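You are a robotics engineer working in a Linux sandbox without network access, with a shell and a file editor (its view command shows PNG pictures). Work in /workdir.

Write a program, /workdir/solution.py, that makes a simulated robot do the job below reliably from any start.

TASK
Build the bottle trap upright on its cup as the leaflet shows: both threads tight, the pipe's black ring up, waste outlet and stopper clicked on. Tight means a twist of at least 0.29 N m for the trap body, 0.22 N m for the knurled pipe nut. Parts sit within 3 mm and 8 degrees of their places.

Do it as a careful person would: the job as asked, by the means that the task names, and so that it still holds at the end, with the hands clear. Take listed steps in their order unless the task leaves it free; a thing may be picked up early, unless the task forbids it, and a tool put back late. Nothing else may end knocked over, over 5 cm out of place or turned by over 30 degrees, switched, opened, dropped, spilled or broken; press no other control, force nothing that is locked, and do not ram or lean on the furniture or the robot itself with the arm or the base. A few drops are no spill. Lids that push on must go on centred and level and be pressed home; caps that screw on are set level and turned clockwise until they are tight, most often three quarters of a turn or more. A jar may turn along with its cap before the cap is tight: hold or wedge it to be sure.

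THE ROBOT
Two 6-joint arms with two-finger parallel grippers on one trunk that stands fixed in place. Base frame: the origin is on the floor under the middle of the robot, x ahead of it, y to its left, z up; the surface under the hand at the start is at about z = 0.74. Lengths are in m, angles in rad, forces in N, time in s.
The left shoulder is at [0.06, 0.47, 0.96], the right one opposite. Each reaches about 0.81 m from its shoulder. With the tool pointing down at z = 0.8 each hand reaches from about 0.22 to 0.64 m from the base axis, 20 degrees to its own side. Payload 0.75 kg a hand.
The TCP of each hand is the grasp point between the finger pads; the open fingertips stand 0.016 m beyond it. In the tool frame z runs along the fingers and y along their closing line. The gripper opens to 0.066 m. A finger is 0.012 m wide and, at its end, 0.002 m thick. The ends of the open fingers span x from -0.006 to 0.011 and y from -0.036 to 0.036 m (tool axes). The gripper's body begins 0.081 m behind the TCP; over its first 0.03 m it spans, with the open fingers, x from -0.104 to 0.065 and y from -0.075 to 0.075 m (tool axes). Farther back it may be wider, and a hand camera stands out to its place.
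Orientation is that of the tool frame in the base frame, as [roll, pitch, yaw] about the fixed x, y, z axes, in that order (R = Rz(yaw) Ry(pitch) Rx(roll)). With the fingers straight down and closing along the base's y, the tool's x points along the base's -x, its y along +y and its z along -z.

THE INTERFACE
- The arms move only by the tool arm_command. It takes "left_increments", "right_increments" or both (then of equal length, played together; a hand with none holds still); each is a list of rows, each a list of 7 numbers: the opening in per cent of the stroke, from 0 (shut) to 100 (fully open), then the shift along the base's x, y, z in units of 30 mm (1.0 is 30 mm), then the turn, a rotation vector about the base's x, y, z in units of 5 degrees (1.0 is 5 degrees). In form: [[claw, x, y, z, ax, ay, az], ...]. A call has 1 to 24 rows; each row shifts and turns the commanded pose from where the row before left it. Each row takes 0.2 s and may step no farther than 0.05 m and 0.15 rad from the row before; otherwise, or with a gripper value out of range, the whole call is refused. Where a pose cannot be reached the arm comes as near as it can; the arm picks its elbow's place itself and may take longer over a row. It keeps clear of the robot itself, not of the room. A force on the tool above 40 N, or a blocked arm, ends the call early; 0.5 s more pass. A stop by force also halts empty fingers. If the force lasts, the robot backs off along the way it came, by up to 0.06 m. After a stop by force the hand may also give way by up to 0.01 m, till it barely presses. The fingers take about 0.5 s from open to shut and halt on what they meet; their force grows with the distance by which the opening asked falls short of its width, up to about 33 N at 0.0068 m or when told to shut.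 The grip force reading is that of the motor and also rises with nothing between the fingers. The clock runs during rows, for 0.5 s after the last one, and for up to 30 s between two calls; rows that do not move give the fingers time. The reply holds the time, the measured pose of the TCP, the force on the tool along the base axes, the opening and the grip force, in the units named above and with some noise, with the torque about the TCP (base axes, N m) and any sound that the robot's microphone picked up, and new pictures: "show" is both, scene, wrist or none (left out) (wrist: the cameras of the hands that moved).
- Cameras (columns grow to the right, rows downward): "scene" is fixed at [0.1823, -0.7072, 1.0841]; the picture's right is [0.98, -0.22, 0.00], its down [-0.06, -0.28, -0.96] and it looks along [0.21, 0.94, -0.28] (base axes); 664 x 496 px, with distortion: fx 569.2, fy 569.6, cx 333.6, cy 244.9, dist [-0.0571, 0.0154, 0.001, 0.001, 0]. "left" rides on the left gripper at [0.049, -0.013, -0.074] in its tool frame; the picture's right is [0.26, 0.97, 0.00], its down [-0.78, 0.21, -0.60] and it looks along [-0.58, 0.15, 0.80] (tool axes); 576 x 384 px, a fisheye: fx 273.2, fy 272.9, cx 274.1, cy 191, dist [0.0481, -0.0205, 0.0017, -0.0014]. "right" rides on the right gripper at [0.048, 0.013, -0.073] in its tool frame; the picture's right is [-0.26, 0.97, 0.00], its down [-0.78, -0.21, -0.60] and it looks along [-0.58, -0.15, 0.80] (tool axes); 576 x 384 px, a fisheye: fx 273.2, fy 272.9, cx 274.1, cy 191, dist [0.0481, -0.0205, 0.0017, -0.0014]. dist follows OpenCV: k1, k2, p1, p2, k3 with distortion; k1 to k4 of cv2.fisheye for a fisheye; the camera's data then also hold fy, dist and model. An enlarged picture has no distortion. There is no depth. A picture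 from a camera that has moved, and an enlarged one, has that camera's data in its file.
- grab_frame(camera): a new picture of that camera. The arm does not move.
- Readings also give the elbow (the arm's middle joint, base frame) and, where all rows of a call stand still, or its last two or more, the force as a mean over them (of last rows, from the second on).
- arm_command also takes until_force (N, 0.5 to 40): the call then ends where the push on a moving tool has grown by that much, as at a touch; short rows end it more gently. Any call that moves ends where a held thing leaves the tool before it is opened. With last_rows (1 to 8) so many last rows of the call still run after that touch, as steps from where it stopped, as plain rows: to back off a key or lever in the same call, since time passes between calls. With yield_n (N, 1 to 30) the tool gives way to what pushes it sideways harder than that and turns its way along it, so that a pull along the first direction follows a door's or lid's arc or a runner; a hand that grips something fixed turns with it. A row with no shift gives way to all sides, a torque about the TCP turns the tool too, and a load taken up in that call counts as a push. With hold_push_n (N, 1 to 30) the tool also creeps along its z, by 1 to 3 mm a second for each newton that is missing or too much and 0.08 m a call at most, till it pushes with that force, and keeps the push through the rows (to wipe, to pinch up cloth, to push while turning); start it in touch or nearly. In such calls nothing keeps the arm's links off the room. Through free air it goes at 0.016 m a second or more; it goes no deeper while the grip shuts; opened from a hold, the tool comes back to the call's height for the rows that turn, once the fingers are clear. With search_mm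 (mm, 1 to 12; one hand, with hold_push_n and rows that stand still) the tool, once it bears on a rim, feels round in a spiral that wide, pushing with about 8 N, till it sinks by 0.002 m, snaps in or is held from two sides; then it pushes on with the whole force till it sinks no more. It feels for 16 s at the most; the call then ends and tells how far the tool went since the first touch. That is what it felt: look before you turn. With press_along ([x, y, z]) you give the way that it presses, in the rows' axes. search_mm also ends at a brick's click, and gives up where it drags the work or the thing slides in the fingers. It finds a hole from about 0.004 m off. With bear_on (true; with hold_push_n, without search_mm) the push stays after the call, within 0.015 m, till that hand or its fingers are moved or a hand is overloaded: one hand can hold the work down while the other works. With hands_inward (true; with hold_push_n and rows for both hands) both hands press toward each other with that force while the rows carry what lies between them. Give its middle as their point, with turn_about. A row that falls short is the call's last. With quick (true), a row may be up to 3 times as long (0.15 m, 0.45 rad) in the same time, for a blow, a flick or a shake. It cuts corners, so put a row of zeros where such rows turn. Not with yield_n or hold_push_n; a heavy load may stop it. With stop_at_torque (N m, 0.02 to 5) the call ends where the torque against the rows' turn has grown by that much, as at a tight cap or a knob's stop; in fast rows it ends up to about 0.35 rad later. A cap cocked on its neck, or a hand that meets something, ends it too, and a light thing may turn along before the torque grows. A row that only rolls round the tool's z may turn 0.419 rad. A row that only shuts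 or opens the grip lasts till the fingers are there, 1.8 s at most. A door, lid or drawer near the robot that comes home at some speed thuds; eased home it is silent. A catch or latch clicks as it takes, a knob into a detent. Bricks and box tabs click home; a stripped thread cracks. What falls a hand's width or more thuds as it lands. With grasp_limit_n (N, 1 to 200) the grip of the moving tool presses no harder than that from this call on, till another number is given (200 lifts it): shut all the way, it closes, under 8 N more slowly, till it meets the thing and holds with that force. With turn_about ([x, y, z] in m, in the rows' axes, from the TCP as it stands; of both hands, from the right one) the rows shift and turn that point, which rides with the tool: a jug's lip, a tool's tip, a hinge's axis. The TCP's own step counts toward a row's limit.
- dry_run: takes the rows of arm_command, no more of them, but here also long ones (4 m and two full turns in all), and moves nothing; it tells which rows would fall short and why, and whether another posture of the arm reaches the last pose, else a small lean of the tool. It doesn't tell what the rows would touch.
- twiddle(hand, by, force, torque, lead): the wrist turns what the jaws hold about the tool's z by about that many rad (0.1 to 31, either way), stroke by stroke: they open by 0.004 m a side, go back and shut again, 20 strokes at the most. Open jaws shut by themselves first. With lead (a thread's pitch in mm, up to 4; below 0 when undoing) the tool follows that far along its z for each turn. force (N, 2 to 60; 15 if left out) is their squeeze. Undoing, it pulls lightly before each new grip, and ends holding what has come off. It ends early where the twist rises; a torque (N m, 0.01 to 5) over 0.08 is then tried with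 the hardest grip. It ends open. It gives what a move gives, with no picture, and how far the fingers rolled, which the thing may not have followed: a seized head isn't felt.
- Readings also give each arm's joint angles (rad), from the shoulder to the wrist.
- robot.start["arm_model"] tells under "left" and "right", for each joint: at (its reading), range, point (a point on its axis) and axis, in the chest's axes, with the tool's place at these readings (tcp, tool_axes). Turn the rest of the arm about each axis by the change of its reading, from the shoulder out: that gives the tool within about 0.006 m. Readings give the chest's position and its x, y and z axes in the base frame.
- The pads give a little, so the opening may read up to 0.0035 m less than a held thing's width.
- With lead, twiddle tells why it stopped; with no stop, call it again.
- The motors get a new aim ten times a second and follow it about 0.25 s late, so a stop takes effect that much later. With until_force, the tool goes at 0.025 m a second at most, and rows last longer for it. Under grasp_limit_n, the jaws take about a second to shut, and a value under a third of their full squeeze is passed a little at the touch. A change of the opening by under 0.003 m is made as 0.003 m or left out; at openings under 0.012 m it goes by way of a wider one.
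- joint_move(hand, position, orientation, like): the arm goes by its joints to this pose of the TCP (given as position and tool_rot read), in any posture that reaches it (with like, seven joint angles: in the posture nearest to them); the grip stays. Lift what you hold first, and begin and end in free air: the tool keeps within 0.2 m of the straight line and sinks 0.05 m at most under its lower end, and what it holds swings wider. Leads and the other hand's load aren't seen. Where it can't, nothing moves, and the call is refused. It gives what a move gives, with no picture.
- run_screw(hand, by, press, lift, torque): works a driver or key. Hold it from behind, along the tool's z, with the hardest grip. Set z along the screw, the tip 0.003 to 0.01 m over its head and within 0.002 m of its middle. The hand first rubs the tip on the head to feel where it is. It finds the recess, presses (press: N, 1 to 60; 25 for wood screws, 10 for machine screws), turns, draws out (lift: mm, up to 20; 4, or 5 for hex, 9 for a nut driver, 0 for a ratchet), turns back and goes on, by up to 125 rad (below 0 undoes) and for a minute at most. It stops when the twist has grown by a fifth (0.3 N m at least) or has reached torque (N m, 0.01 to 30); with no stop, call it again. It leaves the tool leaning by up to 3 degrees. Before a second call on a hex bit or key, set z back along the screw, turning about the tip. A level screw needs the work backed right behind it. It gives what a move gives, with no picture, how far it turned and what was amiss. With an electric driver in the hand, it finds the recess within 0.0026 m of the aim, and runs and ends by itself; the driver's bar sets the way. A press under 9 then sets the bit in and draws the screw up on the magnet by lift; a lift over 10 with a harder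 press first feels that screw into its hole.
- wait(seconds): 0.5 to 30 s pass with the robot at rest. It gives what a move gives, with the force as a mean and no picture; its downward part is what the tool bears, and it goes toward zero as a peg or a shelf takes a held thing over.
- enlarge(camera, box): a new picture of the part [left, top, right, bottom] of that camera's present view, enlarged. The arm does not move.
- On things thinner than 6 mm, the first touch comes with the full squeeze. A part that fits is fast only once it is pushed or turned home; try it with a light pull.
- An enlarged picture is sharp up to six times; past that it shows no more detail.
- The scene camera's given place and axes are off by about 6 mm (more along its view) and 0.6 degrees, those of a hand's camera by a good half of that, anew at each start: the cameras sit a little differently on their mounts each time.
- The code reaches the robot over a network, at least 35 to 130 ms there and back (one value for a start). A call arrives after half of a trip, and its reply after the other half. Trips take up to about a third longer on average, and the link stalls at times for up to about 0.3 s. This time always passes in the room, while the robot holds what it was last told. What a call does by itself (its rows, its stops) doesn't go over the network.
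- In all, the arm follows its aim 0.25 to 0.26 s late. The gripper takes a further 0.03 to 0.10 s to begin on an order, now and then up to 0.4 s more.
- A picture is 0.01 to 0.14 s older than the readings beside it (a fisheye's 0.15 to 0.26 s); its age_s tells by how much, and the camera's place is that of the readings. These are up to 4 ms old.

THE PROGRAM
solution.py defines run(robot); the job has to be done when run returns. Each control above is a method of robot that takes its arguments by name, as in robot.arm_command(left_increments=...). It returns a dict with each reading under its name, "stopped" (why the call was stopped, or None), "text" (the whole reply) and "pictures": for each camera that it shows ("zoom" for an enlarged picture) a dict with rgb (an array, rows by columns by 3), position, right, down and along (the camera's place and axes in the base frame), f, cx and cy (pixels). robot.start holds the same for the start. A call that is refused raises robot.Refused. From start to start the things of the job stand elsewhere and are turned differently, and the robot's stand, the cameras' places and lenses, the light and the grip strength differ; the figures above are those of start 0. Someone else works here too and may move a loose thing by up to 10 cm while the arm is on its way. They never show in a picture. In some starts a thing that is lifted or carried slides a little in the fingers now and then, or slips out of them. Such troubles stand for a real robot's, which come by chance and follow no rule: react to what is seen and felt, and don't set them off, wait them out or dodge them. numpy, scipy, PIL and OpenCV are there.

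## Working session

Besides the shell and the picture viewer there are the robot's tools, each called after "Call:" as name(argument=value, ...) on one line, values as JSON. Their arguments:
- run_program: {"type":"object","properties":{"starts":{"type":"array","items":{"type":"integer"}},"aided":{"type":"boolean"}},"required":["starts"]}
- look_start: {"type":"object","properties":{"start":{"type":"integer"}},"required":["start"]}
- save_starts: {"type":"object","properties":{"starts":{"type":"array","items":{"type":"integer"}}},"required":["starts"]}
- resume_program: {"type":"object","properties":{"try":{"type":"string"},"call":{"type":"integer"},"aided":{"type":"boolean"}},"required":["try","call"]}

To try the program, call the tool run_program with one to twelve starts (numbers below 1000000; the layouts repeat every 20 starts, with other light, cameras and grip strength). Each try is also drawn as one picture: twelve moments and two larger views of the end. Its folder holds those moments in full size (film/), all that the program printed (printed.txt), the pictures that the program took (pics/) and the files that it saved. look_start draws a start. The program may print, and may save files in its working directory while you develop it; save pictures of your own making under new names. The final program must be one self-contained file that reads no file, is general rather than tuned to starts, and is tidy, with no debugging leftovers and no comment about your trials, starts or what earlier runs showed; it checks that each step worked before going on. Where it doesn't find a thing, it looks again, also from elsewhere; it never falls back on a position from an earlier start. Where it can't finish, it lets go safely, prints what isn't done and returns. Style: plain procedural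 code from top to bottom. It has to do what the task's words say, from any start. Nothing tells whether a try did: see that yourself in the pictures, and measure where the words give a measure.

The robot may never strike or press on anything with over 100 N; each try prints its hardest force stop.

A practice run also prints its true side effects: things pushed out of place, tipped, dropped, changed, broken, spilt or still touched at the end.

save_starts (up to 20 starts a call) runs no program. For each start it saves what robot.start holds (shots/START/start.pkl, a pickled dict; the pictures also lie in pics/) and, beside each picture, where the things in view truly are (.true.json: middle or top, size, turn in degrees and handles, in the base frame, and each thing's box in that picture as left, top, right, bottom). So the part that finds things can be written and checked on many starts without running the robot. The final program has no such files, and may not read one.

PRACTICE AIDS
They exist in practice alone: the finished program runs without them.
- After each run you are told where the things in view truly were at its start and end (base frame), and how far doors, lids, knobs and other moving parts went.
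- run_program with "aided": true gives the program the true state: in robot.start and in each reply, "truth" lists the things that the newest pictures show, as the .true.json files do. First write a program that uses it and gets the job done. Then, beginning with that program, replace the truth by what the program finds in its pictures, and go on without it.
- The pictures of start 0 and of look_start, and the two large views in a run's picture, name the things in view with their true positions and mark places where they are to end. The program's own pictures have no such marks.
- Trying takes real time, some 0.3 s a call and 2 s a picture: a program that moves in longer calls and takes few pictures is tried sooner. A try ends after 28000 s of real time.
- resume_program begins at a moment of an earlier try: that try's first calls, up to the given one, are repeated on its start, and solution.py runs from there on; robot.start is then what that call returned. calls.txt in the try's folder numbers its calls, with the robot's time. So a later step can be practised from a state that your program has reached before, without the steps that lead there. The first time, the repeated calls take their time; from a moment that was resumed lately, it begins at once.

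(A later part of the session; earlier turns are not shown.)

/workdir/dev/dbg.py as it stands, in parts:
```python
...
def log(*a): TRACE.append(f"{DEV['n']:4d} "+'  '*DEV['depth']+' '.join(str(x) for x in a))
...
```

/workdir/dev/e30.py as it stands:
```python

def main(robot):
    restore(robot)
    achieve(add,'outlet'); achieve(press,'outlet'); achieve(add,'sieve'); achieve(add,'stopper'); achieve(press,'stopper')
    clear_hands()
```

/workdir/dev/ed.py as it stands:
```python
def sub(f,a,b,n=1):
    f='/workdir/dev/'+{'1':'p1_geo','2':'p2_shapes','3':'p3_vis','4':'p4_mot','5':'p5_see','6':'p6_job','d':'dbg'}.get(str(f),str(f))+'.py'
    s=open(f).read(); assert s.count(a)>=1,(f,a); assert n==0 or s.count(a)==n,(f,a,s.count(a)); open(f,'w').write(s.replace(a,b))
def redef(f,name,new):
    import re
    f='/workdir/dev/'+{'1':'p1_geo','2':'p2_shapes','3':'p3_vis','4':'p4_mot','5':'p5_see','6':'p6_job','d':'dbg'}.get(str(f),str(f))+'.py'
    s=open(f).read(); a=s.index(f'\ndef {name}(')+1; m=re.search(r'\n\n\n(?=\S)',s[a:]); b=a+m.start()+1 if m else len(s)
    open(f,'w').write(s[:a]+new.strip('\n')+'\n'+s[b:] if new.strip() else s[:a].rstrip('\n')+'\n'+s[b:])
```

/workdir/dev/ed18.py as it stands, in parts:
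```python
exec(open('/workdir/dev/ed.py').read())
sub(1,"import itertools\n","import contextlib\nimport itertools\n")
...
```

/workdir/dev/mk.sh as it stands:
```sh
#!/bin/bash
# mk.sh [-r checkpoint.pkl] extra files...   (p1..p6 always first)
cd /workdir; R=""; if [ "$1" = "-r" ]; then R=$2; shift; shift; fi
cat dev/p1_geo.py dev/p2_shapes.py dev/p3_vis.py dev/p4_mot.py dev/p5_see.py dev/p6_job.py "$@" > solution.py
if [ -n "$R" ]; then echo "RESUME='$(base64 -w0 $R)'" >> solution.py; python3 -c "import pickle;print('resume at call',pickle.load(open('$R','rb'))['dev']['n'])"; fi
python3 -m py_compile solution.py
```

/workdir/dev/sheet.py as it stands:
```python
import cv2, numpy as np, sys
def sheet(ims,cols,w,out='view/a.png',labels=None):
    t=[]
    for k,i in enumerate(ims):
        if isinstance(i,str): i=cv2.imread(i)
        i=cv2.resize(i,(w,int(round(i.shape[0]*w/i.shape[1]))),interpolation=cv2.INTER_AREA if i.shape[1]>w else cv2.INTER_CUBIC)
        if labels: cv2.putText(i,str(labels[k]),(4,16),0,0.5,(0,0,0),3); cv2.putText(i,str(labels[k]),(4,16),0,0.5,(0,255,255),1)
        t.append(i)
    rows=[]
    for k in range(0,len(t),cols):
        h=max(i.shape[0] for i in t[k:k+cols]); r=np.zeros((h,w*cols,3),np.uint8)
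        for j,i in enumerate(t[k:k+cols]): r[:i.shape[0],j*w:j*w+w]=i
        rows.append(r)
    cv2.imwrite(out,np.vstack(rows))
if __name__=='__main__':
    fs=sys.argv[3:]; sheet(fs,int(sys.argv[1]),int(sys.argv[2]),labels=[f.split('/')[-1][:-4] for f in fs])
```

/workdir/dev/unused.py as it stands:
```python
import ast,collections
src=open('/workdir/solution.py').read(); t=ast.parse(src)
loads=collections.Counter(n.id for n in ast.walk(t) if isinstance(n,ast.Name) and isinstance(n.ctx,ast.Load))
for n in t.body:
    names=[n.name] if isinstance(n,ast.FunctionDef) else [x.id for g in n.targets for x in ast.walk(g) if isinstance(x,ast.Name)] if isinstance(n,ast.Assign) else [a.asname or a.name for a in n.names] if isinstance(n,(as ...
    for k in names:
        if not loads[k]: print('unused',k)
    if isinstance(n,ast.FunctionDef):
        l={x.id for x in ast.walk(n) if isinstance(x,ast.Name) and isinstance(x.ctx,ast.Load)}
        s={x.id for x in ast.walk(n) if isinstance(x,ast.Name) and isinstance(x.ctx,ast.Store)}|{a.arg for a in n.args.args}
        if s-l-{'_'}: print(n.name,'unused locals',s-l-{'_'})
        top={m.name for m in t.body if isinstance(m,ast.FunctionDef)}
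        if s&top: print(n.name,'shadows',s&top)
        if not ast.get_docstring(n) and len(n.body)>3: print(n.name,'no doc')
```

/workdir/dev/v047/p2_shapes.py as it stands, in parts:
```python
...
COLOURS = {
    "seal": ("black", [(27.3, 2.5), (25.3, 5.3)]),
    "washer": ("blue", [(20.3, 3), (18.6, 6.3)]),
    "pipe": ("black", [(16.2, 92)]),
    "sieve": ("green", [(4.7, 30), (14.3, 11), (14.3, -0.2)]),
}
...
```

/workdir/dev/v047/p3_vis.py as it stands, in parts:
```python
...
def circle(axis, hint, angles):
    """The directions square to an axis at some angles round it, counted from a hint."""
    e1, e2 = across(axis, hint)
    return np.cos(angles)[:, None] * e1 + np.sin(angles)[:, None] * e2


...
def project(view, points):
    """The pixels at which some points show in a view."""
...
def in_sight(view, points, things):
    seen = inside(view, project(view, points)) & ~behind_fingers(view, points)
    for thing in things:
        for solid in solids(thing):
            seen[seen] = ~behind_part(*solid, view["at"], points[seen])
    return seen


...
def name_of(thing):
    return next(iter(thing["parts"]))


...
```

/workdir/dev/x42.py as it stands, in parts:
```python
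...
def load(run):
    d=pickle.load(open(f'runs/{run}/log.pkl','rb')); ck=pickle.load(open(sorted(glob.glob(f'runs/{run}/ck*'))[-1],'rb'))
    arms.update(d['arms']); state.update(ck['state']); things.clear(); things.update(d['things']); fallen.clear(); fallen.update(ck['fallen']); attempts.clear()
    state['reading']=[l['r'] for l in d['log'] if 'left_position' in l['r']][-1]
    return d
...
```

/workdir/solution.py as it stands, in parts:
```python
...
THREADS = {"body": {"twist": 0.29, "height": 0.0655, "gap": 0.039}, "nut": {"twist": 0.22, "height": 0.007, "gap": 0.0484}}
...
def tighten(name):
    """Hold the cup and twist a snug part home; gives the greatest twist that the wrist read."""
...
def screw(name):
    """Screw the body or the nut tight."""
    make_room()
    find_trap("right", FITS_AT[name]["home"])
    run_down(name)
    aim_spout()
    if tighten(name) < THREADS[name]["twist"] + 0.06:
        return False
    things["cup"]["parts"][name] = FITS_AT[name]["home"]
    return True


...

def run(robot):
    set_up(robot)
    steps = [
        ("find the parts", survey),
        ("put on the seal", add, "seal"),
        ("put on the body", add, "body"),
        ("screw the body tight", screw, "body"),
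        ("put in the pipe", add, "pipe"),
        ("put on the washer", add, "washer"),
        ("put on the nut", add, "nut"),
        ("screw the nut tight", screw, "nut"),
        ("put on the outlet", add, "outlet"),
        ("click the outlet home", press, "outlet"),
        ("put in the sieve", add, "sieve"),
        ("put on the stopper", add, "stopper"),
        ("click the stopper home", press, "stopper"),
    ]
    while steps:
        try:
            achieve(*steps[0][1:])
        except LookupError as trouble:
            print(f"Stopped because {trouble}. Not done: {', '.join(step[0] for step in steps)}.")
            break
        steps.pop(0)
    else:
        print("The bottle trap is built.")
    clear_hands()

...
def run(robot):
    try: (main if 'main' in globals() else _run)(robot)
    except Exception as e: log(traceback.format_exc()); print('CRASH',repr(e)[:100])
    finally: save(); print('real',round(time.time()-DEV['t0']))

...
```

View /workdir/runs/049_start12/film/11_2546s.png

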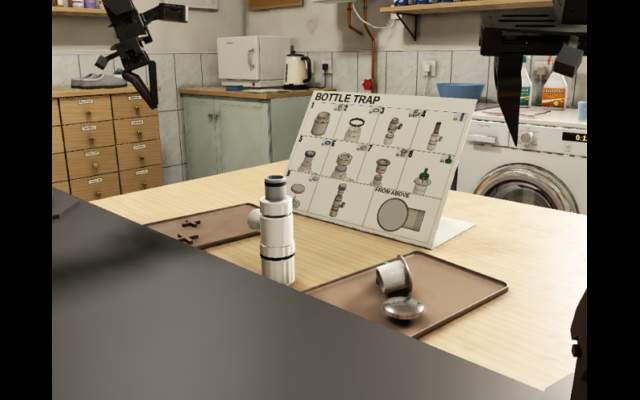

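```bash
cd /workdir && python3 dev/showfits.py 049_start12 2 535-535; sed -n 70,398p dev/p3_vis.py
```

```text
def behind_fingers(view, points):
    hit = np.zeros(len(points), bool)
    for origin, axes in view["fingers"]:
        normals = FINGER_FACES[:, :3] @ axes.T
        start = normals @ (view["at"] - origin) + FINGER_FACES[:, 3] - 0.0007
        rate = (points - view["at"]) @ normals.T
        crossing = -start / np.where(np.abs(rate) < 1e-12, 1e-12, rate)
        enter, leave = np.where(rate < 0, crossing, 0).max(1), np.where(rate >= 0, crossing, 1).min(1)
        hit |= enter < np.minimum(leave, 1)
    return hit


def behind_part(name, base, axis, eye, points):
    """Which points a turned part hides from the eye."""
    profile = PROFILES[name]
    start, ray = points - base, eye - points
    z0, dz = start @ axis, ray @ axis
    a = (ray * ray).sum(1) - dz * dz
    b = (start * ray).sum(1) - z0 * dz
    c = (start * start).sum(1) - z0 * z0
    r1, z1 = profile[:, :1], profile[:, 1:]
    r2, z2 = np.roll(r1, -1, 0), np.roll(z1, -1, 0)
    rise = np.where(np.abs(z2 - z1) < 2e-6, 2e-6, z2 - z1)
    slope = (r2 - r1) / rise
    r0, dr = r1 + slope * (z0 - z1), slope * dz
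    qa, qb, qc = a - dr * dr, b - r0 * dr, c - r0 * r0
    disc = qb * qb - qa * qc
    root = np.sqrt(np.maximum(disc, 0))
    hit = np.zeros(len(points), bool)
    for sign in (-1, 1):
        t = (-qb + sign * root) / np.where(np.abs(qa) < 1e-14, 1e-14, qa)
        share = (z0 + t * dz - z1) / rise
        hit |= ((disc > 0) & (t > 0) & (t < 1) & (share >= 0) & (share <= 1)).any(0)
    return hit


def part_edges(name, base, axis, eye, spacing):
    """Points on the rims and the silhouette of a turned part, with their tangents and the normals of its skin."""
    profile = PROFILES[name]
    e1, e2 = across(axis, eye - base)
    far, high = (eye - base) @ e1, (eye - base) @ axis
    step = np.roll(profile, -1, 0) - profile
    normal = np.stack([step[:, 1], -step[:, 0]], 1) / np.linalg.norm(step, axis=1)[:, None]
    rows = [np.zeros((0, 8))]
    for i, (_, _, marks) in enumerate(SECTIONS[name]):
        (r, z), (nr, nz) = profile[i], normal[i]
        if "R" in marks:
            count = max(16, int(2 * math.pi * r / spacing))
            phi = (np.arange(count) + 0.5) * 2 * math.pi / count
            rows.append(np.stack(np.broadcast_arrays(phi, r, z, *unit(normal[i] + normal[i - 1]), 1.0, 0.0, 0.0), 1))
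        if "S" in marks and abs(cosine := (r - nz * (high - z) / nr) / max(far, 1e-6)) < 0.97:
            length = np.linalg.norm(step[i])
            count = max(1, int(length / spacing))
            share = np.tile((np.arange(count) + 0.5) / count, 2)
            phi = np.repeat([1, -1], count) * math.acos(cosine)
            radii, heights = (profile[i] + share[:, None] * step[i]).T
            rows.append(np.stack(np.broadcast_arrays(phi, radii, heights, nr, nz, 0.0, *step[i] / length), 1))
    phi, r, z, nr, nz, tphi, tr, tz = np.vstack(rows).T[:, :, None]
    radial = np.cos(phi) * e1 + np.sin(phi) * e2
    return base + r * radial + z * axis, tphi * np.cross(axis, radial) + tr * radial + tz * axis, nr * radial + nz * axis


def solids(thing):
    """The turned solids of a thing: name, foot and axis of each."""
    found = [(name, thing["base"] + height * thing["axis"], thing["axis"]) for name, height in thing["parts"].items()]
    if "body" in thing["parts"] and thing.get("spout") is not None:
        root = thing["base"] + (thing["parts"]["body"] + SPOUT_HEIGHT) * thing["axis"]
        found.append(("spout", root, across(thing["axis"], thing["spout"])[0]))
    return found


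def in_sight(view, points, things):
    seen = inside(view, project(view, points)) & ~behind_fingers(view, points)
    for thing in things:
        for solid in solids(thing):
            seen[seen] = ~behind_part(*solid, view["at"], points[seen])
    return seen


def outline(view, thing, spacing, others=()):
    """The edge points of a thing that the camera sees, with their tangents."""
    points, tangents, normals = map(np.vstack, zip(*(part_edges(*solid, view["at"], spacing) for solid in solids(thing))))
    seen = in_sight(view, points + 1e-4 * normals, [thing, *others])
    return points[seen], tangents[seen]


def edge_normals(view, points, tangents):
    """The pixels of some edge points, and the edge's normal in the picture at each."""
    pixels = project(view, points)
    along = project(view, points + 1e-4 * tangents) - pixels
    along /= np.linalg.norm(along, axis=-1)[..., None] + 1e-12
    return pixels, np.stack([-along[..., 1], along[..., 0]], -1)


def find_edges(view, pixels, normals, extent):
    """Offsets and strengths of the strongest edges on the normal through each pixel."""
    offsets = np.arange(-extent - 2, extent + 3, dtype=float)
    line = 0
    for side in (-2, 0, 2):
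        at = (pixels + side * normals[:, ::-1] * [1, -1])[:, None] + offsets[:, None] * normals[:, None]
        line = line + cv2.remap(view["smooth"], at.astype(np.float32), None, cv2.INTER_LINEAR, borderMode=cv2.BORDER_REPLICATE) / 3
    slope = np.linalg.norm(line[:, 2:] - line[:, :-2], axis=2) / 2
    before, here, after = slope[:, :-2], slope[:, 1:-1], slope[:, 2:]
    peak = np.where((here > before) & (here >= after), here, 0)
    shift = offsets[2:-2] + np.clip(0.5 * (before - after) / np.minimum(before - 2 * here + after, -1e-9), -0.5, 0.5)
    best = np.argsort(-peak, 1)[:, :5]
    peak = np.take_along_axis(peak, best, 1)
    return np.take_along_axis(shift, best, 1), peak ** 2 / (peak ** 2 + 1.5 ** 2)


def edge_field(view, blur):
    """Smoothed edge direction of each pixel as a double-angle vector."""
    gx = cv2.Sobel(view["smooth"], cv2.CV_32F, 1, 0) / 8
    gy = cv2.Sobel(view["smooth"], cv2.CV_32F, 0, 1) / 8
    xx, yy, xy = (gx * gx).sum(2), (gy * gy).sum(2), (gx * gy).sum(2)
    return cv2.GaussianBlur(np.dstack([xx - yy, 2 * xy]) / (xx + yy + 14)[..., None], (0, 0), blur)


def edge_score(field, pixels, normals, weights=None):
    value = cv2.remap(field, pixels.astype(np.float32), None, cv2.INTER_LINEAR)
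    nx, ny = normals[..., 0], normals[..., 1]
    return np.average(value[..., 0] * (nx * nx - ny * ny) + value[..., 1] * 2 * nx * ny, -1, weights)


def balance(pixels, normals):
    """Weights that give all sides of an outline the same say, however many rims crowd on one of them."""
    facing = normals * np.sign(((pixels - (pixels.min(0) + pixels.max(0)) / 2) * normals).sum(1) + 1e-9)[:, None]
    return 1 / (np.maximum(facing @ facing.T, 0) ** 4).sum(1)


def snap(view, points, tangents, centre, blur, stiffness, pull):
    """The shift and turn about centre that lay model edges on the picture's edges, and how well each point then matches."""
    pixels, normals = edge_normals(view, points, tangents)
    offsets, strengths = find_edges(view, pixels, normals, int(3 * blur + 2))
    slope = np.stack([((project(view, points + 1e-5 * e) - pixels) * normals).sum(1) / 1e-5 for e in np.eye(3)], 1)
    jacobian = np.hstack([slope, np.cross(points - centre, slope)])
    step = np.zeros(6)
    for _ in range(6):
        belief = strengths * np.exp(-0.5 * ((offsets - (jacobian @ step)[:, None]) / blur) ** 2)
        belief /= (belief.sum(1)[:, None] + 0.15) * blur ** 2
        weight = jacobian.T @ (belief.sum(1)[:, None] * jacobian) + np.diag(stiffness)
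        step = np.linalg.solve(weight, jacobian.T @ (belief * offsets).sum(1) + stiffness * pull)
    return step, (strengths * np.exp(-0.5 * ((offsets - (jacobian @ step)[:, None]) / 1.2) ** 2)).max(1)


def name_of(thing):
    return next(iter(thing["parts"]))


def height_of(thing):
    return max(height + EXTENTS[name][1] for name, height in thing["parts"].items())


def middle_of(thing):
    return thing["base"] + thing["axis"] * height_of(thing) / 2


def lowest(thing):
    return min(base[2] + (PROFILES[name] @ [-math.hypot(*axis[:2]), axis[2]]).min() for name, base, axis in solids(thing))


def is_upright(thing):
    return thing["axis"][2] > 0.92


def rest_tilts(parts):
    return np.radians((0, *RESTS.get(list(parts)[-1], ())))


def lying_poses(parts, tilts):
    """The poses in which a thing touches the table at these tilts, its middle over the origin."""
    poses = []
    for tilt in tilts:
        for yaw in np.radians(np.arange(0, 360, 10) if 0 < tilt < 3 else [0]):
            thing = {"parts": parts, "base": np.zeros(3), "axis": heading(yaw) * math.sin(tilt) + UP * math.cos(tilt)}
            poses.append({**thing, "base": UP * (TABLE + 0.003 - lowest(thing)) - middle_of(thing) * [1, 1, 0]})
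    return poses


def refine(view, thing, others=(), blurs=(5, 3, 2, 1.3, 1, 1), lean=0.05, likely_axis=None):
    """A thing moved onto the picture's edges in ever finer steps, its axis kept within about lean of the likely one."""
    thing, likely_axis = dict(thing), thing["axis"] if likely_axis is None else likely_axis
    stiffness = np.array([1e4, 1e4, 1e4, *[10 / lean ** 2] * 3])
    for blur in blurs:
        points, tangents = outline(view, thing, 0.001, others)
        thing["count"] = len(points)
        if len(points) < 30:
            return {**thing, "match": 0.0}
        centre = points.mean(0)
        step, matches = snap(view, points, tangents, centre, blur, stiffness, np.r_[0, 0, 0, np.cross(thing["axis"], likely_axis)])
        thing["base"], thing["axis"] = centre + step[:3] + turn(step[3:]) @ (thing["base"] - centre), turn(step[3:]) @ thing["axis"]
    return {**thing, "match": matches.mean(), "all round": np.average(matches, weights=balance(*edge_normals(view, points, tangents)))}


def find_spout(view, thing, others=(), near=None):
    """The way in which the picture best shows the spout of a thing's body pointing, near a given way or any."""
    field = edge_field(view, 0.0008 * view["f"] / np.linalg.norm(thing["base"] - view["at"]))

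    def merit(way):
        trial = {**thing, "spout": way}
        points, tangents, normals = part_edges(*solids(trial)[-1], view["at"], 0.002)
        seen = in_sight(view, points + 1e-4 * normals, [trial, *others])
        return (edge_score(field, *edge_normals(view, points[None, seen], tangents[seen]))[0] - 0.15) * seen.sum() if seen.any() else 0

    ways = circle(thing["axis"], view["at"] - thing["base"], np.arange(0, 2 * math.pi, 0.04))
    return max((way for way in ways if near is None or way @ near > 0.97 * (ways @ near).max()), key=merit)


def fit(view, thing, others=(), span=0.012, depth=0.012, lean=0.05, tries=4):
    """The place and axis near the given ones at which a thing best matches the picture, refined from so many starts."""
    spout, thing = thing.get("spout") if thing.get("gripped") else None, {**thing, "spout": None}
    points, tangents = outline(view, thing, 0.003, others)
    if len(points) < 10:
        return {**thing, "match": 0.0, "count": 0}
    ray = points.mean(0) - view["at"]
    e1, e2 = across(unit(ray), view["axes"][:, 0])
    field = edge_field(view, max(1, 0.0006 * view["f"] / np.linalg.norm(ray)))
    grid = np.arange(-span, span + 1e-9, 0.001)
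    plane = (grid[:, None, None] * e1 + grid[:, None] * e2).reshape(-1, 3)
    starts = []
    for deep in np.linspace(-depth, depth, 2 * math.ceil(depth / 0.004) + 1):
        shifts = plane + deep * unit(ray)
        scores = edge_score(field, *edge_normals(view, points + shifts[:, None], tangents))
        apart = np.where(np.linalg.norm(plane - plane[scores.argmax()], axis=1) > 0.005, scores, -1)
        starts += [(scores.max(), shifts[scores.argmax()]), (apart.max() - 2, shifts[apart.argmax()])]
    starts.sort(key=lambda start: -start[0])
    fits = [refine(view, {**thing, "base": thing["base"] + shift}, others, lean=lean) for score, shift in starts[:tries] if score > -2]
    found = max(fits, key=lambda found: found["match"])
    if "body" in thing["parts"] and found["match"] > 0.3:
        spouted = refine(view, {**found, "spout": find_spout(view, found, others, spout)}, others, (3, 2, 1.3, 1), lean, thing["axis"])
        return max({**found, "spout": spout}, spouted, key=lambda found: found["match"])
    return found


def find_mount(picture, at, axes, gap):
    """Where a hand's camera sits in tool axes, from the edges of the fingers in its picture."""
    view = make_view(picture, at, axes)
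    share = np.linspace(0.08, 0.92, 16)[:, None]
    fingers = [(FINGER + [0, gap / 2, 0]) * [1, side, 1] for side in (-1, 1)]
    edges = [(finger[a], finger[b] - finger[a]) for finger in fingers for a, b in FINGER_EDGES]
    points = np.vstack([start + share * way for start, way in edges])
    tangents = np.repeat([unit(way) for _, way in edges], len(share), 0)
    grid = np.arange(-0.0105, 0.011, 0.00075)
    shifts = np.stack(np.meshgrid(grid, grid, grid), -1).reshape(-1, 3)
    view["at"] = at - shifts[edge_score(edge_field(view, 2.0), *edge_normals(view, points + shifts[:, None], tangents)).argmax()]
    for blur in (3, 2, 1, 1):
        seen = inside(view, project(view, points))
        step, matches = snap(view, points[seen], tangents[seen], view["at"], blur, np.array([1e4] * 3 + [1e9] * 3), np.zeros(6))
        view["at"] = view["at"] - step[:3]
    return view["at"], matches.mean()


def candidates(view, models, spot, extent, least, known=()):
    """The models, shifted round a spot to where they match the picture outside some known clouds of points, the best first."""
    field = edge_field(view, 0.0012 * view["f"] / np.linalg.norm(np.r_[spot[:2], TABLE] - view["at"]))
    for cloud in known:
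        hull = cv2.convexHull(project(view, cloud).astype(np.int32))
        cv2.polylines(cv2.fillConvexPoly(field, hull, 0), [hull], True, 0, 11)
    fine, coarse = np.arange(-0.019, 0.02, 0.002), np.arange(-extent, extent + 0.01, 0.04)
    shifts = np.stack(np.meshgrid(fine, fine, [0.0]), -1).reshape(-1, 3)
    cells = np.stack(np.meshgrid(spot[0] + coarse, spot[1] + coarse, [0.0]), -1).reshape(-1, 3)
    cells = cells[(cells[:, 0] > 0.19) & (cells[:, 0] < 0.65)]
    scored = []
    for model in models:
        for cell in cells[inside(view, project(view, cells + middle_of(model)))]:
            points, tangents = outline({**view, "fingers": ()}, {**model, "base": model["base"] + cell}, 0.004)
            if len(points) >= 15:
                pixels, normals = edge_normals(view, points, tangents)
                scores = edge_score(field, project(view, points + shifts[:, None]), normals, balance(pixels, normals))
                if scores.max() > least and in_sight(view, points + shifts[scores.argmax()], []).mean() > 0.75:
                    scored.append((scores.max(), {**model, "base": model["base"] + cell + shifts[scores.argmax()]}))
    return [model for _, model in sorted(scored, key=lambda pair: -pair[0])]


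def lying_fits(view, parts, spot, others):
    """Fits of a thing that has fallen near a spot, from the poses in which it rests by itself or may lean on something."""
    leans, fits = np.radians(np.arange(12, 170 if list(parts)[-1] in RESTS else 40, 12)), []
    for tilts, count in [([tilt], 3) for tilt in rest_tilts(parts)] + [(leans, 12)]:
        starts = []
        for start in candidates(view, lying_poses(parts, tilts), spot, 0.02, 0.1):
            if len(starts) < count and all(start["axis"] @ taken["axis"] < 0.975 for taken in starts):
                starts.append(start)
        fits += [fit(view, start, others, 0.005, 0.012, 0.1) for start in starts]
    best = sorted((found for found in fits if found["count"] > 100), key=evidence)[-4:]
    fits += [fit(view, found, others, 0.004, 0.008, 0.1) for found in best]
    return [found for found in fits if found["count"] > 100 and -0.012 < lowest(found) - TABLE < 0.022]


def evidence(found):
    """How much speaks for a fit; a tilt at which the thing must lean on something counts less."""
    rests = np.abs(rest_tilts(found["parts"]) - math.acos(np.clip(found["axis"][2], -1, 1))).min() < 0.18
    return (found["all round"] - 0.35) * found["count"] * (1 if rests else 0.7)


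def colour_fits(view, thing, others=()):
    """Whether a part has its own colour where the picture shows it."""
    name = name_of(thing)
    if name not in COLOURS:
        return True
    colour, circles = COLOURS[name]
    ways = circle(thing["axis"], view["at"] - thing["base"], np.arange(0, 6.28, 0.1))
    points = np.vstack([thing["base"] + (r * ways + z * thing["axis"]) / 1000 for r, z in circles])
    points = points[in_sight(view, points, [thing, *others])]
    if len(points) < 5:
        return False
    columns, rows = project(view, points).round().astype(int).T
    red, green, blue = np.median(view["rgb"][rows, columns], 0)
    bright = np.percentile(view["rgb"][..., 1], 80)
    return {"black": green < 0.55 * bright, "blue": blue > 1.1 * red, "green": green > 1.08 * max(red, blue)}[colour]


def find_tray(views, near):
    """The middle and the two level axes of the tray whose rim matches these pictures best."""
    grid, share = np.arange(-0.05, 0.051, 0.004), np.linspace(-0.85, 0.85, 12)[:, None]
    middles = np.stack(np.meshgrid(near[0] + grid, near[1] + grid, TRAY_RIM), -1).reshape(-1, 3)
    fields, found = [edge_field(view, 2.0) for view in views], []
    for angle in np.arange(0, math.pi, 0.035):
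        axes = np.array([heading(angle), heading(angle + math.pi / 2)])
        halves = axes * TRAY_HALF[:, None]
        points = np.vstack([side * halves[k] + share * halves[1 - k] for k in (0, 1) for side in (-1, 1)])
        tangents = np.repeat(axes[::-1], 2 * len(share), 0)
        scores = sum(
            edge_score(field, project(view, middles[:, None] + points), edge_normals(view, middles.mean(0) + points, tangents)[1])
            for view, field in zip(views, fields)
        )
        found.append((scores.max(), middles[scores.argmax()], axes))
    return max(found, key=lambda tray: tray[0])[1:]
```

View /workdir/view/a.png

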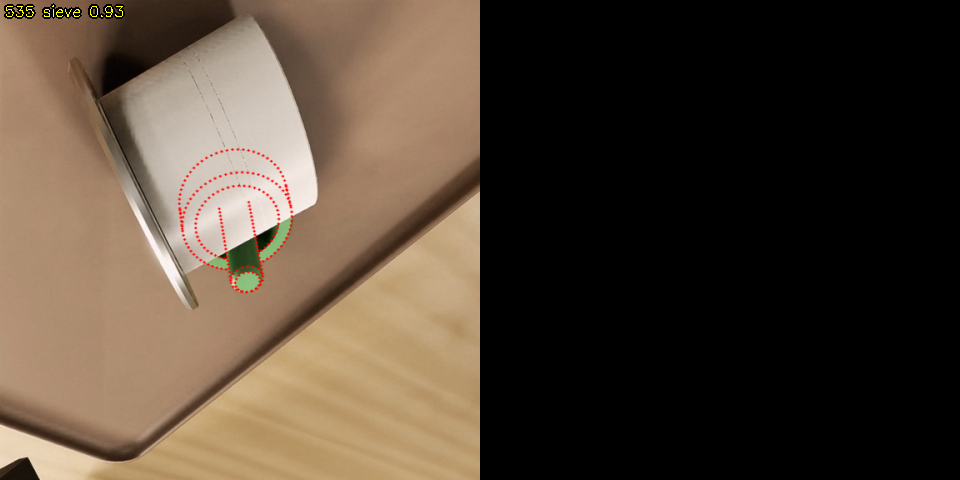

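```bash
cd /workdir && cat > dev/x44.py <<'E'
exec(open('/workdir/dev/lib.py').read())
d=pickle.load(open('runs/049_start12/log.pkl','rb'))
F=[f for f in d['fits'] if f['n']==535][0]
v=dict(F['view']); v['rgb']=cv2.imdecode(np.frombuffer(v['rgb'],np.uint8),1); thing=F['thing']; others=F['others']
print([name_of(o) for o in others], thing['count'])
colour, circles = COLOURS['sieve']
ways = circle(thing["axis"], v["at"] - thing["base"], np.arange(0, 6.28, 0.1))
for r,z in circles:
    points = thing["base"] + (r * ways + z * thing["axis"]) / 1000
    points = points[in_sight(v, points, [thing, *others])]
    c,rw=project(v,points).round().astype(int).T
    print(r,z,len(points),v['rgb'][rw,c][::3].tolist())
E
python3 dev/x44.py
```

```text
['stopper', 'outlet'] 95
4.7 30 37 [[36, 58, 29], [36, 60, 28], [39, 66, 27], [60, 97, 47], [125, 136, 90], [144, 142, 101], [160, 156, 121], [145, 136, 99], [141, 129, 93], [61, 87, 41], [42, 75, 31], [46, 70, 36], [38, 60, 31]]
14.3 11 10 [[129, 186, 117], [136, 190, 121], [139, 187, 121], [135, 182, 119]]
14.3 -0.2 0 []
```

```bash
cd /workdir && cat > dev/x45.py <<'E'
exec(open('/workdir/dev/lib.py').read())
from collections import Counter
C=Counter(); bad=[]
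for f in sorted(glob.glob('runs/04[1-9]_*/log.pkl')):
    d=pickle.load(open(f,'rb')); cache={}
    for F in d['fits']:
        thing=F['thing']; name=name_of(thing)
        if name not in ('sieve','washer') or thing['match']<0.45: continue
        v=dict(F['view']); 
        if F['n'] not in cache: cache={F['n']:cv2.imdecode(np.frombuffer(v['rgb'],np.uint8),1)}
        v['rgb']=cache[F['n']]; others=F['others']
        colour, circles = COLOURS[name]
        ways = circle(thing["axis"], v["at"] - thing["base"], np.arange(0, 6.28, 0.1))
        points = np.vstack([thing["base"] + (r * ways + z * thing["axis"]) / 1000 for r, z in circles])
        points = points[in_sight(v, points, [thing, *others])]
        if len(points)<5: C[name,'few']+=1; continue
        c,rw=project(v,points).round().astype(int).T; px=v['rgb'][rw,c].astype(float); r,g,b=np.median(px,0); R,G,B=px.T
        old=b>1.1*r if name=='washer' else g>1.08*max(r,b)
        new=np.mean(B>1.1*R if name=='washer' else G>1.08*np.maximum(R,B))
        C[name,bool(old),round(float(new),1)]+=1
        if old!=(new>0.5): bad.append((f.split('/')[1],F['n'],name,round(thing['match'],2),bool(old),round(new,2)))
for k in sorted(C,key=str): print(k,C[k])
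print(bad[:40])
E
python3 dev/x45.py
```

```text
('sieve', 'few') 2
('sieve', False, 0.0) 731
('sieve', False, 0.1) 18
('sieve', False, 0.2) 4
('sieve', False, 0.3) 1
('sieve', False, 0.5) 5
('sieve', False, 0.6) 1
('sieve', False, 0.7) 3
('sieve', True, 0.2) 1
('sieve', True, 0.4) 1
('sieve', True, 0.5) 1
('sieve', True, 0.6) 5
('sieve', True, 0.7) 25
('sieve', True, 0.8) 128
('sieve', True, 0.9) 238
('sieve', True, 1.0) 468
('washer', False, 0.0) 11
('washer', False, 0.3) 1
('washer', False, 0.4) 1
('washer', False, 0.5) 3
('washer', False, 0.6) 1
('washer', True, 0.4) 1
('washer', True, 0.5) 7
('washer', True, 0.6) 8
('washer', True, 0.7) 39
('washer', True, 0.8) 267
('washer', True, 0.9) 417
('washer', True, 1.0) 133
[('042_start11', 545, 'sieve', np.float64(0.48), False, np.float64(0.51)), ('042_start11', 567, 'sieve', np.float64(0.46), False, np.float64(0.66)), ('042_start14', 346, 'washer', np.float64(0.48), True, np.float64(0.45)), ('042_start3', 345, 'washer', np.float64(0.46), True, np.float64(0.5)), ('042_start3', 345, 'washer', np.float64(0.49), True, np.float64(0.49)), ('042_start64', 583, 'sieve', np.float64(0.48), True, np.float64(0.16)), ('042_start7', 556, 'sieve', np.float64(0.49), False, np.float64(0.61)), ('042_start7', 556, 'sieve', np.float64(0.52), False, np.float64(0.53)), ('042_start72', 294, 'washer', np.float64(0.49), False, np.float64(0.62)), ('042_start72', 534, 'sieve', np.float64(0.47), False, np.float64(0.75)), ('042_start72', 534, 'sieve', np.float64(0.57), False, np.float64(0.51)), ('042_start72', 534, 'sieve', np.float64(0.52), False, np.float64(0.51)), ('044_start75', 477, 'sieve', np.float64(0.57), True, np.float64(0.48)), ('047_start4', 701, 'sieve', np.float64(0.46), True, np.float64(0.42)), ('047_start4', 701, 'sieve', np.float64(0.5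), False, np.float64(0.67))]
```

```bash
cd /workdir && python3 - <<'E'
exec(open('/workdir/dev/ed.py').read())
sub(3,'''    red, green, blue = np.median(view["rgb"][rows, columns], 0)
''','''    red, green, blue = view["rgb"][rows, columns].T
''')
sub(3,'''    return {"black": green < 0.55 * bright, "blue": blue > 1.1 * red, "green": green > 1.08 * max(red, blue)}[colour]''','''    return {"black": green < 0.55 * bright, "blue": blue > 1.1 * red, "green": green > 1.08 * np.maximum(red, blue)}[colour].mean() > 0.5''')
E
dev/mk.sh -r runs/047_start12/ck_0533_add_outlet.pkl dev/dbg.py dev/e30.py
```

```text
resume at call 533
```

Call:
resume_program(try="047_start12", call=533, aided=true)

```text
start 12: the program ran to its end; ended at 1707 s after 167 calls; force stops 0; side effects: none; picture: runs/050_start12/film.png
truly, at the start (base frame, m): trap cup middle [0.43, 0.139, 0.77], turned -83.0 degrees; cup seal middle [0.315, 0.337, 0.755], turned -99.0 degrees; inlet pipe middle [0.5, -0.074, 0.795], turned -99.0 degrees; pipe washer middle [0.377, 0.408, 0.756], turned -99.0 degrees; hair sieve middle [0.416, -0.062, 0.762], turned -99.0 degrees; trap body middle [0.481, 0.362, 0.783], turned -99.0 degrees; knurled pipe nut middle [0.332, -0.049, 0.755], turned -99.0 degrees; waste outlet middle [0.443, -0.152, 0.765], turned -99.0 degrees; mushroom stopper middle [0.349, -0.137, 0.755], turned -99.0 degrees; brown waste tray middle [0.405, -0.1, 0.745], turned -99.0 degrees; brown trap tray middle [0.405, 0.364, 0.746], turned -99.0 degrees; bottle trap leaflet middle [0.684, 0.175, 0.873], turned -89.0 degrees
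truly, at the end (base frame, m): trap cup middle [0.319, 0.079, 0.77], turned -2.0 degrees; cup seal middle [0.319, 0.08, 0.788], turned -30.0 degrees; inlet pipe middle [0.319, 0.079, 0.859], turned -127.0 degrees; hair sieve middle [0.319, 0.079, 0.929], turned -98.0 degrees; trap body middle [0.32, 0.094, 0.828], turned 85.0 degrees; knurled pipe nut middle [0.319, 0.079, 0.866], turned -118.0 degrees; waste outlet middle [0.319, 0.079, 0.915], turned 53.0 degrees; mushroom stopper middle [0.319, 0.079, 0.948], turned -106.0 degrees; brown trap tray middle [0.405, 0.363, 0.746], turned -99.0 degrees; brown waste tray middle [0.405, -0.1, 0.745], turned -99.0 degrees; bottle trap leaflet middle [0.684, 0.175, 0.873], turned -89.0 degrees
real 657
```

```bash
cd /workdir && grep "EXC\|STOP\|> pinch\|> set_down\|> put_down\|> move_aside\|< search True\|< seated\|TEXT" runs/050_start12/trace.txt | sed 's/  */ /g' | cut -c1-140; dev/mk.sh && python3 dev/unused.py; wc -l solution.py; grep -n "truth\|pickle\|open(\|DEV\|RESUME" solution.py; awk 'length>140' solution.py; mkdir -p dev/v051 && cp dev/p*.py solution.py dev/v051/
```

```text
 533 > move_aside(sieve) t=1237.9 real=1
 542 > put_down(right, [ 450. -165. 745.]) t=1276.6 real=17
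 548 > pinch(outlet) t=1288.4 real=28
 556 < search True
 556 > pinch(outlet) t=1306.8 real=93
 567 > set_down(right) t=1362.6 real=126
 580 < search True
 587 < search True
 619 < seated True
 630 TEXT ['heard: snap']
 660 < seated True
 689 < seated True
 696 TEXT ['heard: snap']
unused run
run no doc
2068 solution.py
```

```bash
cd /workdir && python3 - <<'E'
exec(open('/workdir/dev/ed.py').read())
sub(6,'''    if tighten(name) < THREADS[name]["twist"] + 0.06:
        return False
''','''    peak = tighten(name)
    if peak < THREADS[name]["twist"] + 0.06:
        return False
    print(f"The {name} is tightened with {peak:.2f} N m.")
''')
sub(6,'''def run(robot):
''','''def run(robot):
    """Take the steps of the leaflet in their order, and say what is not done."""
''')
E
dev/mk.sh && python3 dev/unused.py; cp dev/p*.py solution.py dev/v051/; md5sum solution.py; tail -36 solution.py
```

```text
unused run
ff05fe99563485a84ef78d3928277c0f  solution.py
    state.update(robot=robot, reading=robot.start)
    for hand in HANDS:
        set_up_arm(hand)
    for hand in HANDS:
        anchor(hand)
        calibrate_mount(hand)


def run(robot):
    """Take the steps of the leaflet in their order, and say what is not done."""
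    set_up(robot)
    steps = [
        ("find the parts", survey),
        ("put on the seal", add, "seal"),
        ("put on the body", add, "body"),
        ("screw the body tight", screw, "body"),
        ("put in the pipe", add, "pipe"),
        ("put on the washer", add, "washer"),
        ("put on the nut", add, "nut"),
        ("screw the nut tight", screw, "nut"),
        ("put on the outlet", add, "outlet"),
        ("click the outlet home", press, "outlet"),
        ("put in the sieve", add, "sieve"),
        ("put on the stopper", add, "stopper"),
        ("click the stopper home", press, "stopper"),
    ]
    while steps:
        try:
            achieve(*steps[0][1:])
        except LookupError as trouble:
            print(f"Stopped because {trouble}. Not done: {', '.join(step[0] for step in steps)}.")
            break
        steps.pop(0)
    else:
        print("The bottle trap is built.")
    clear_hands()
```

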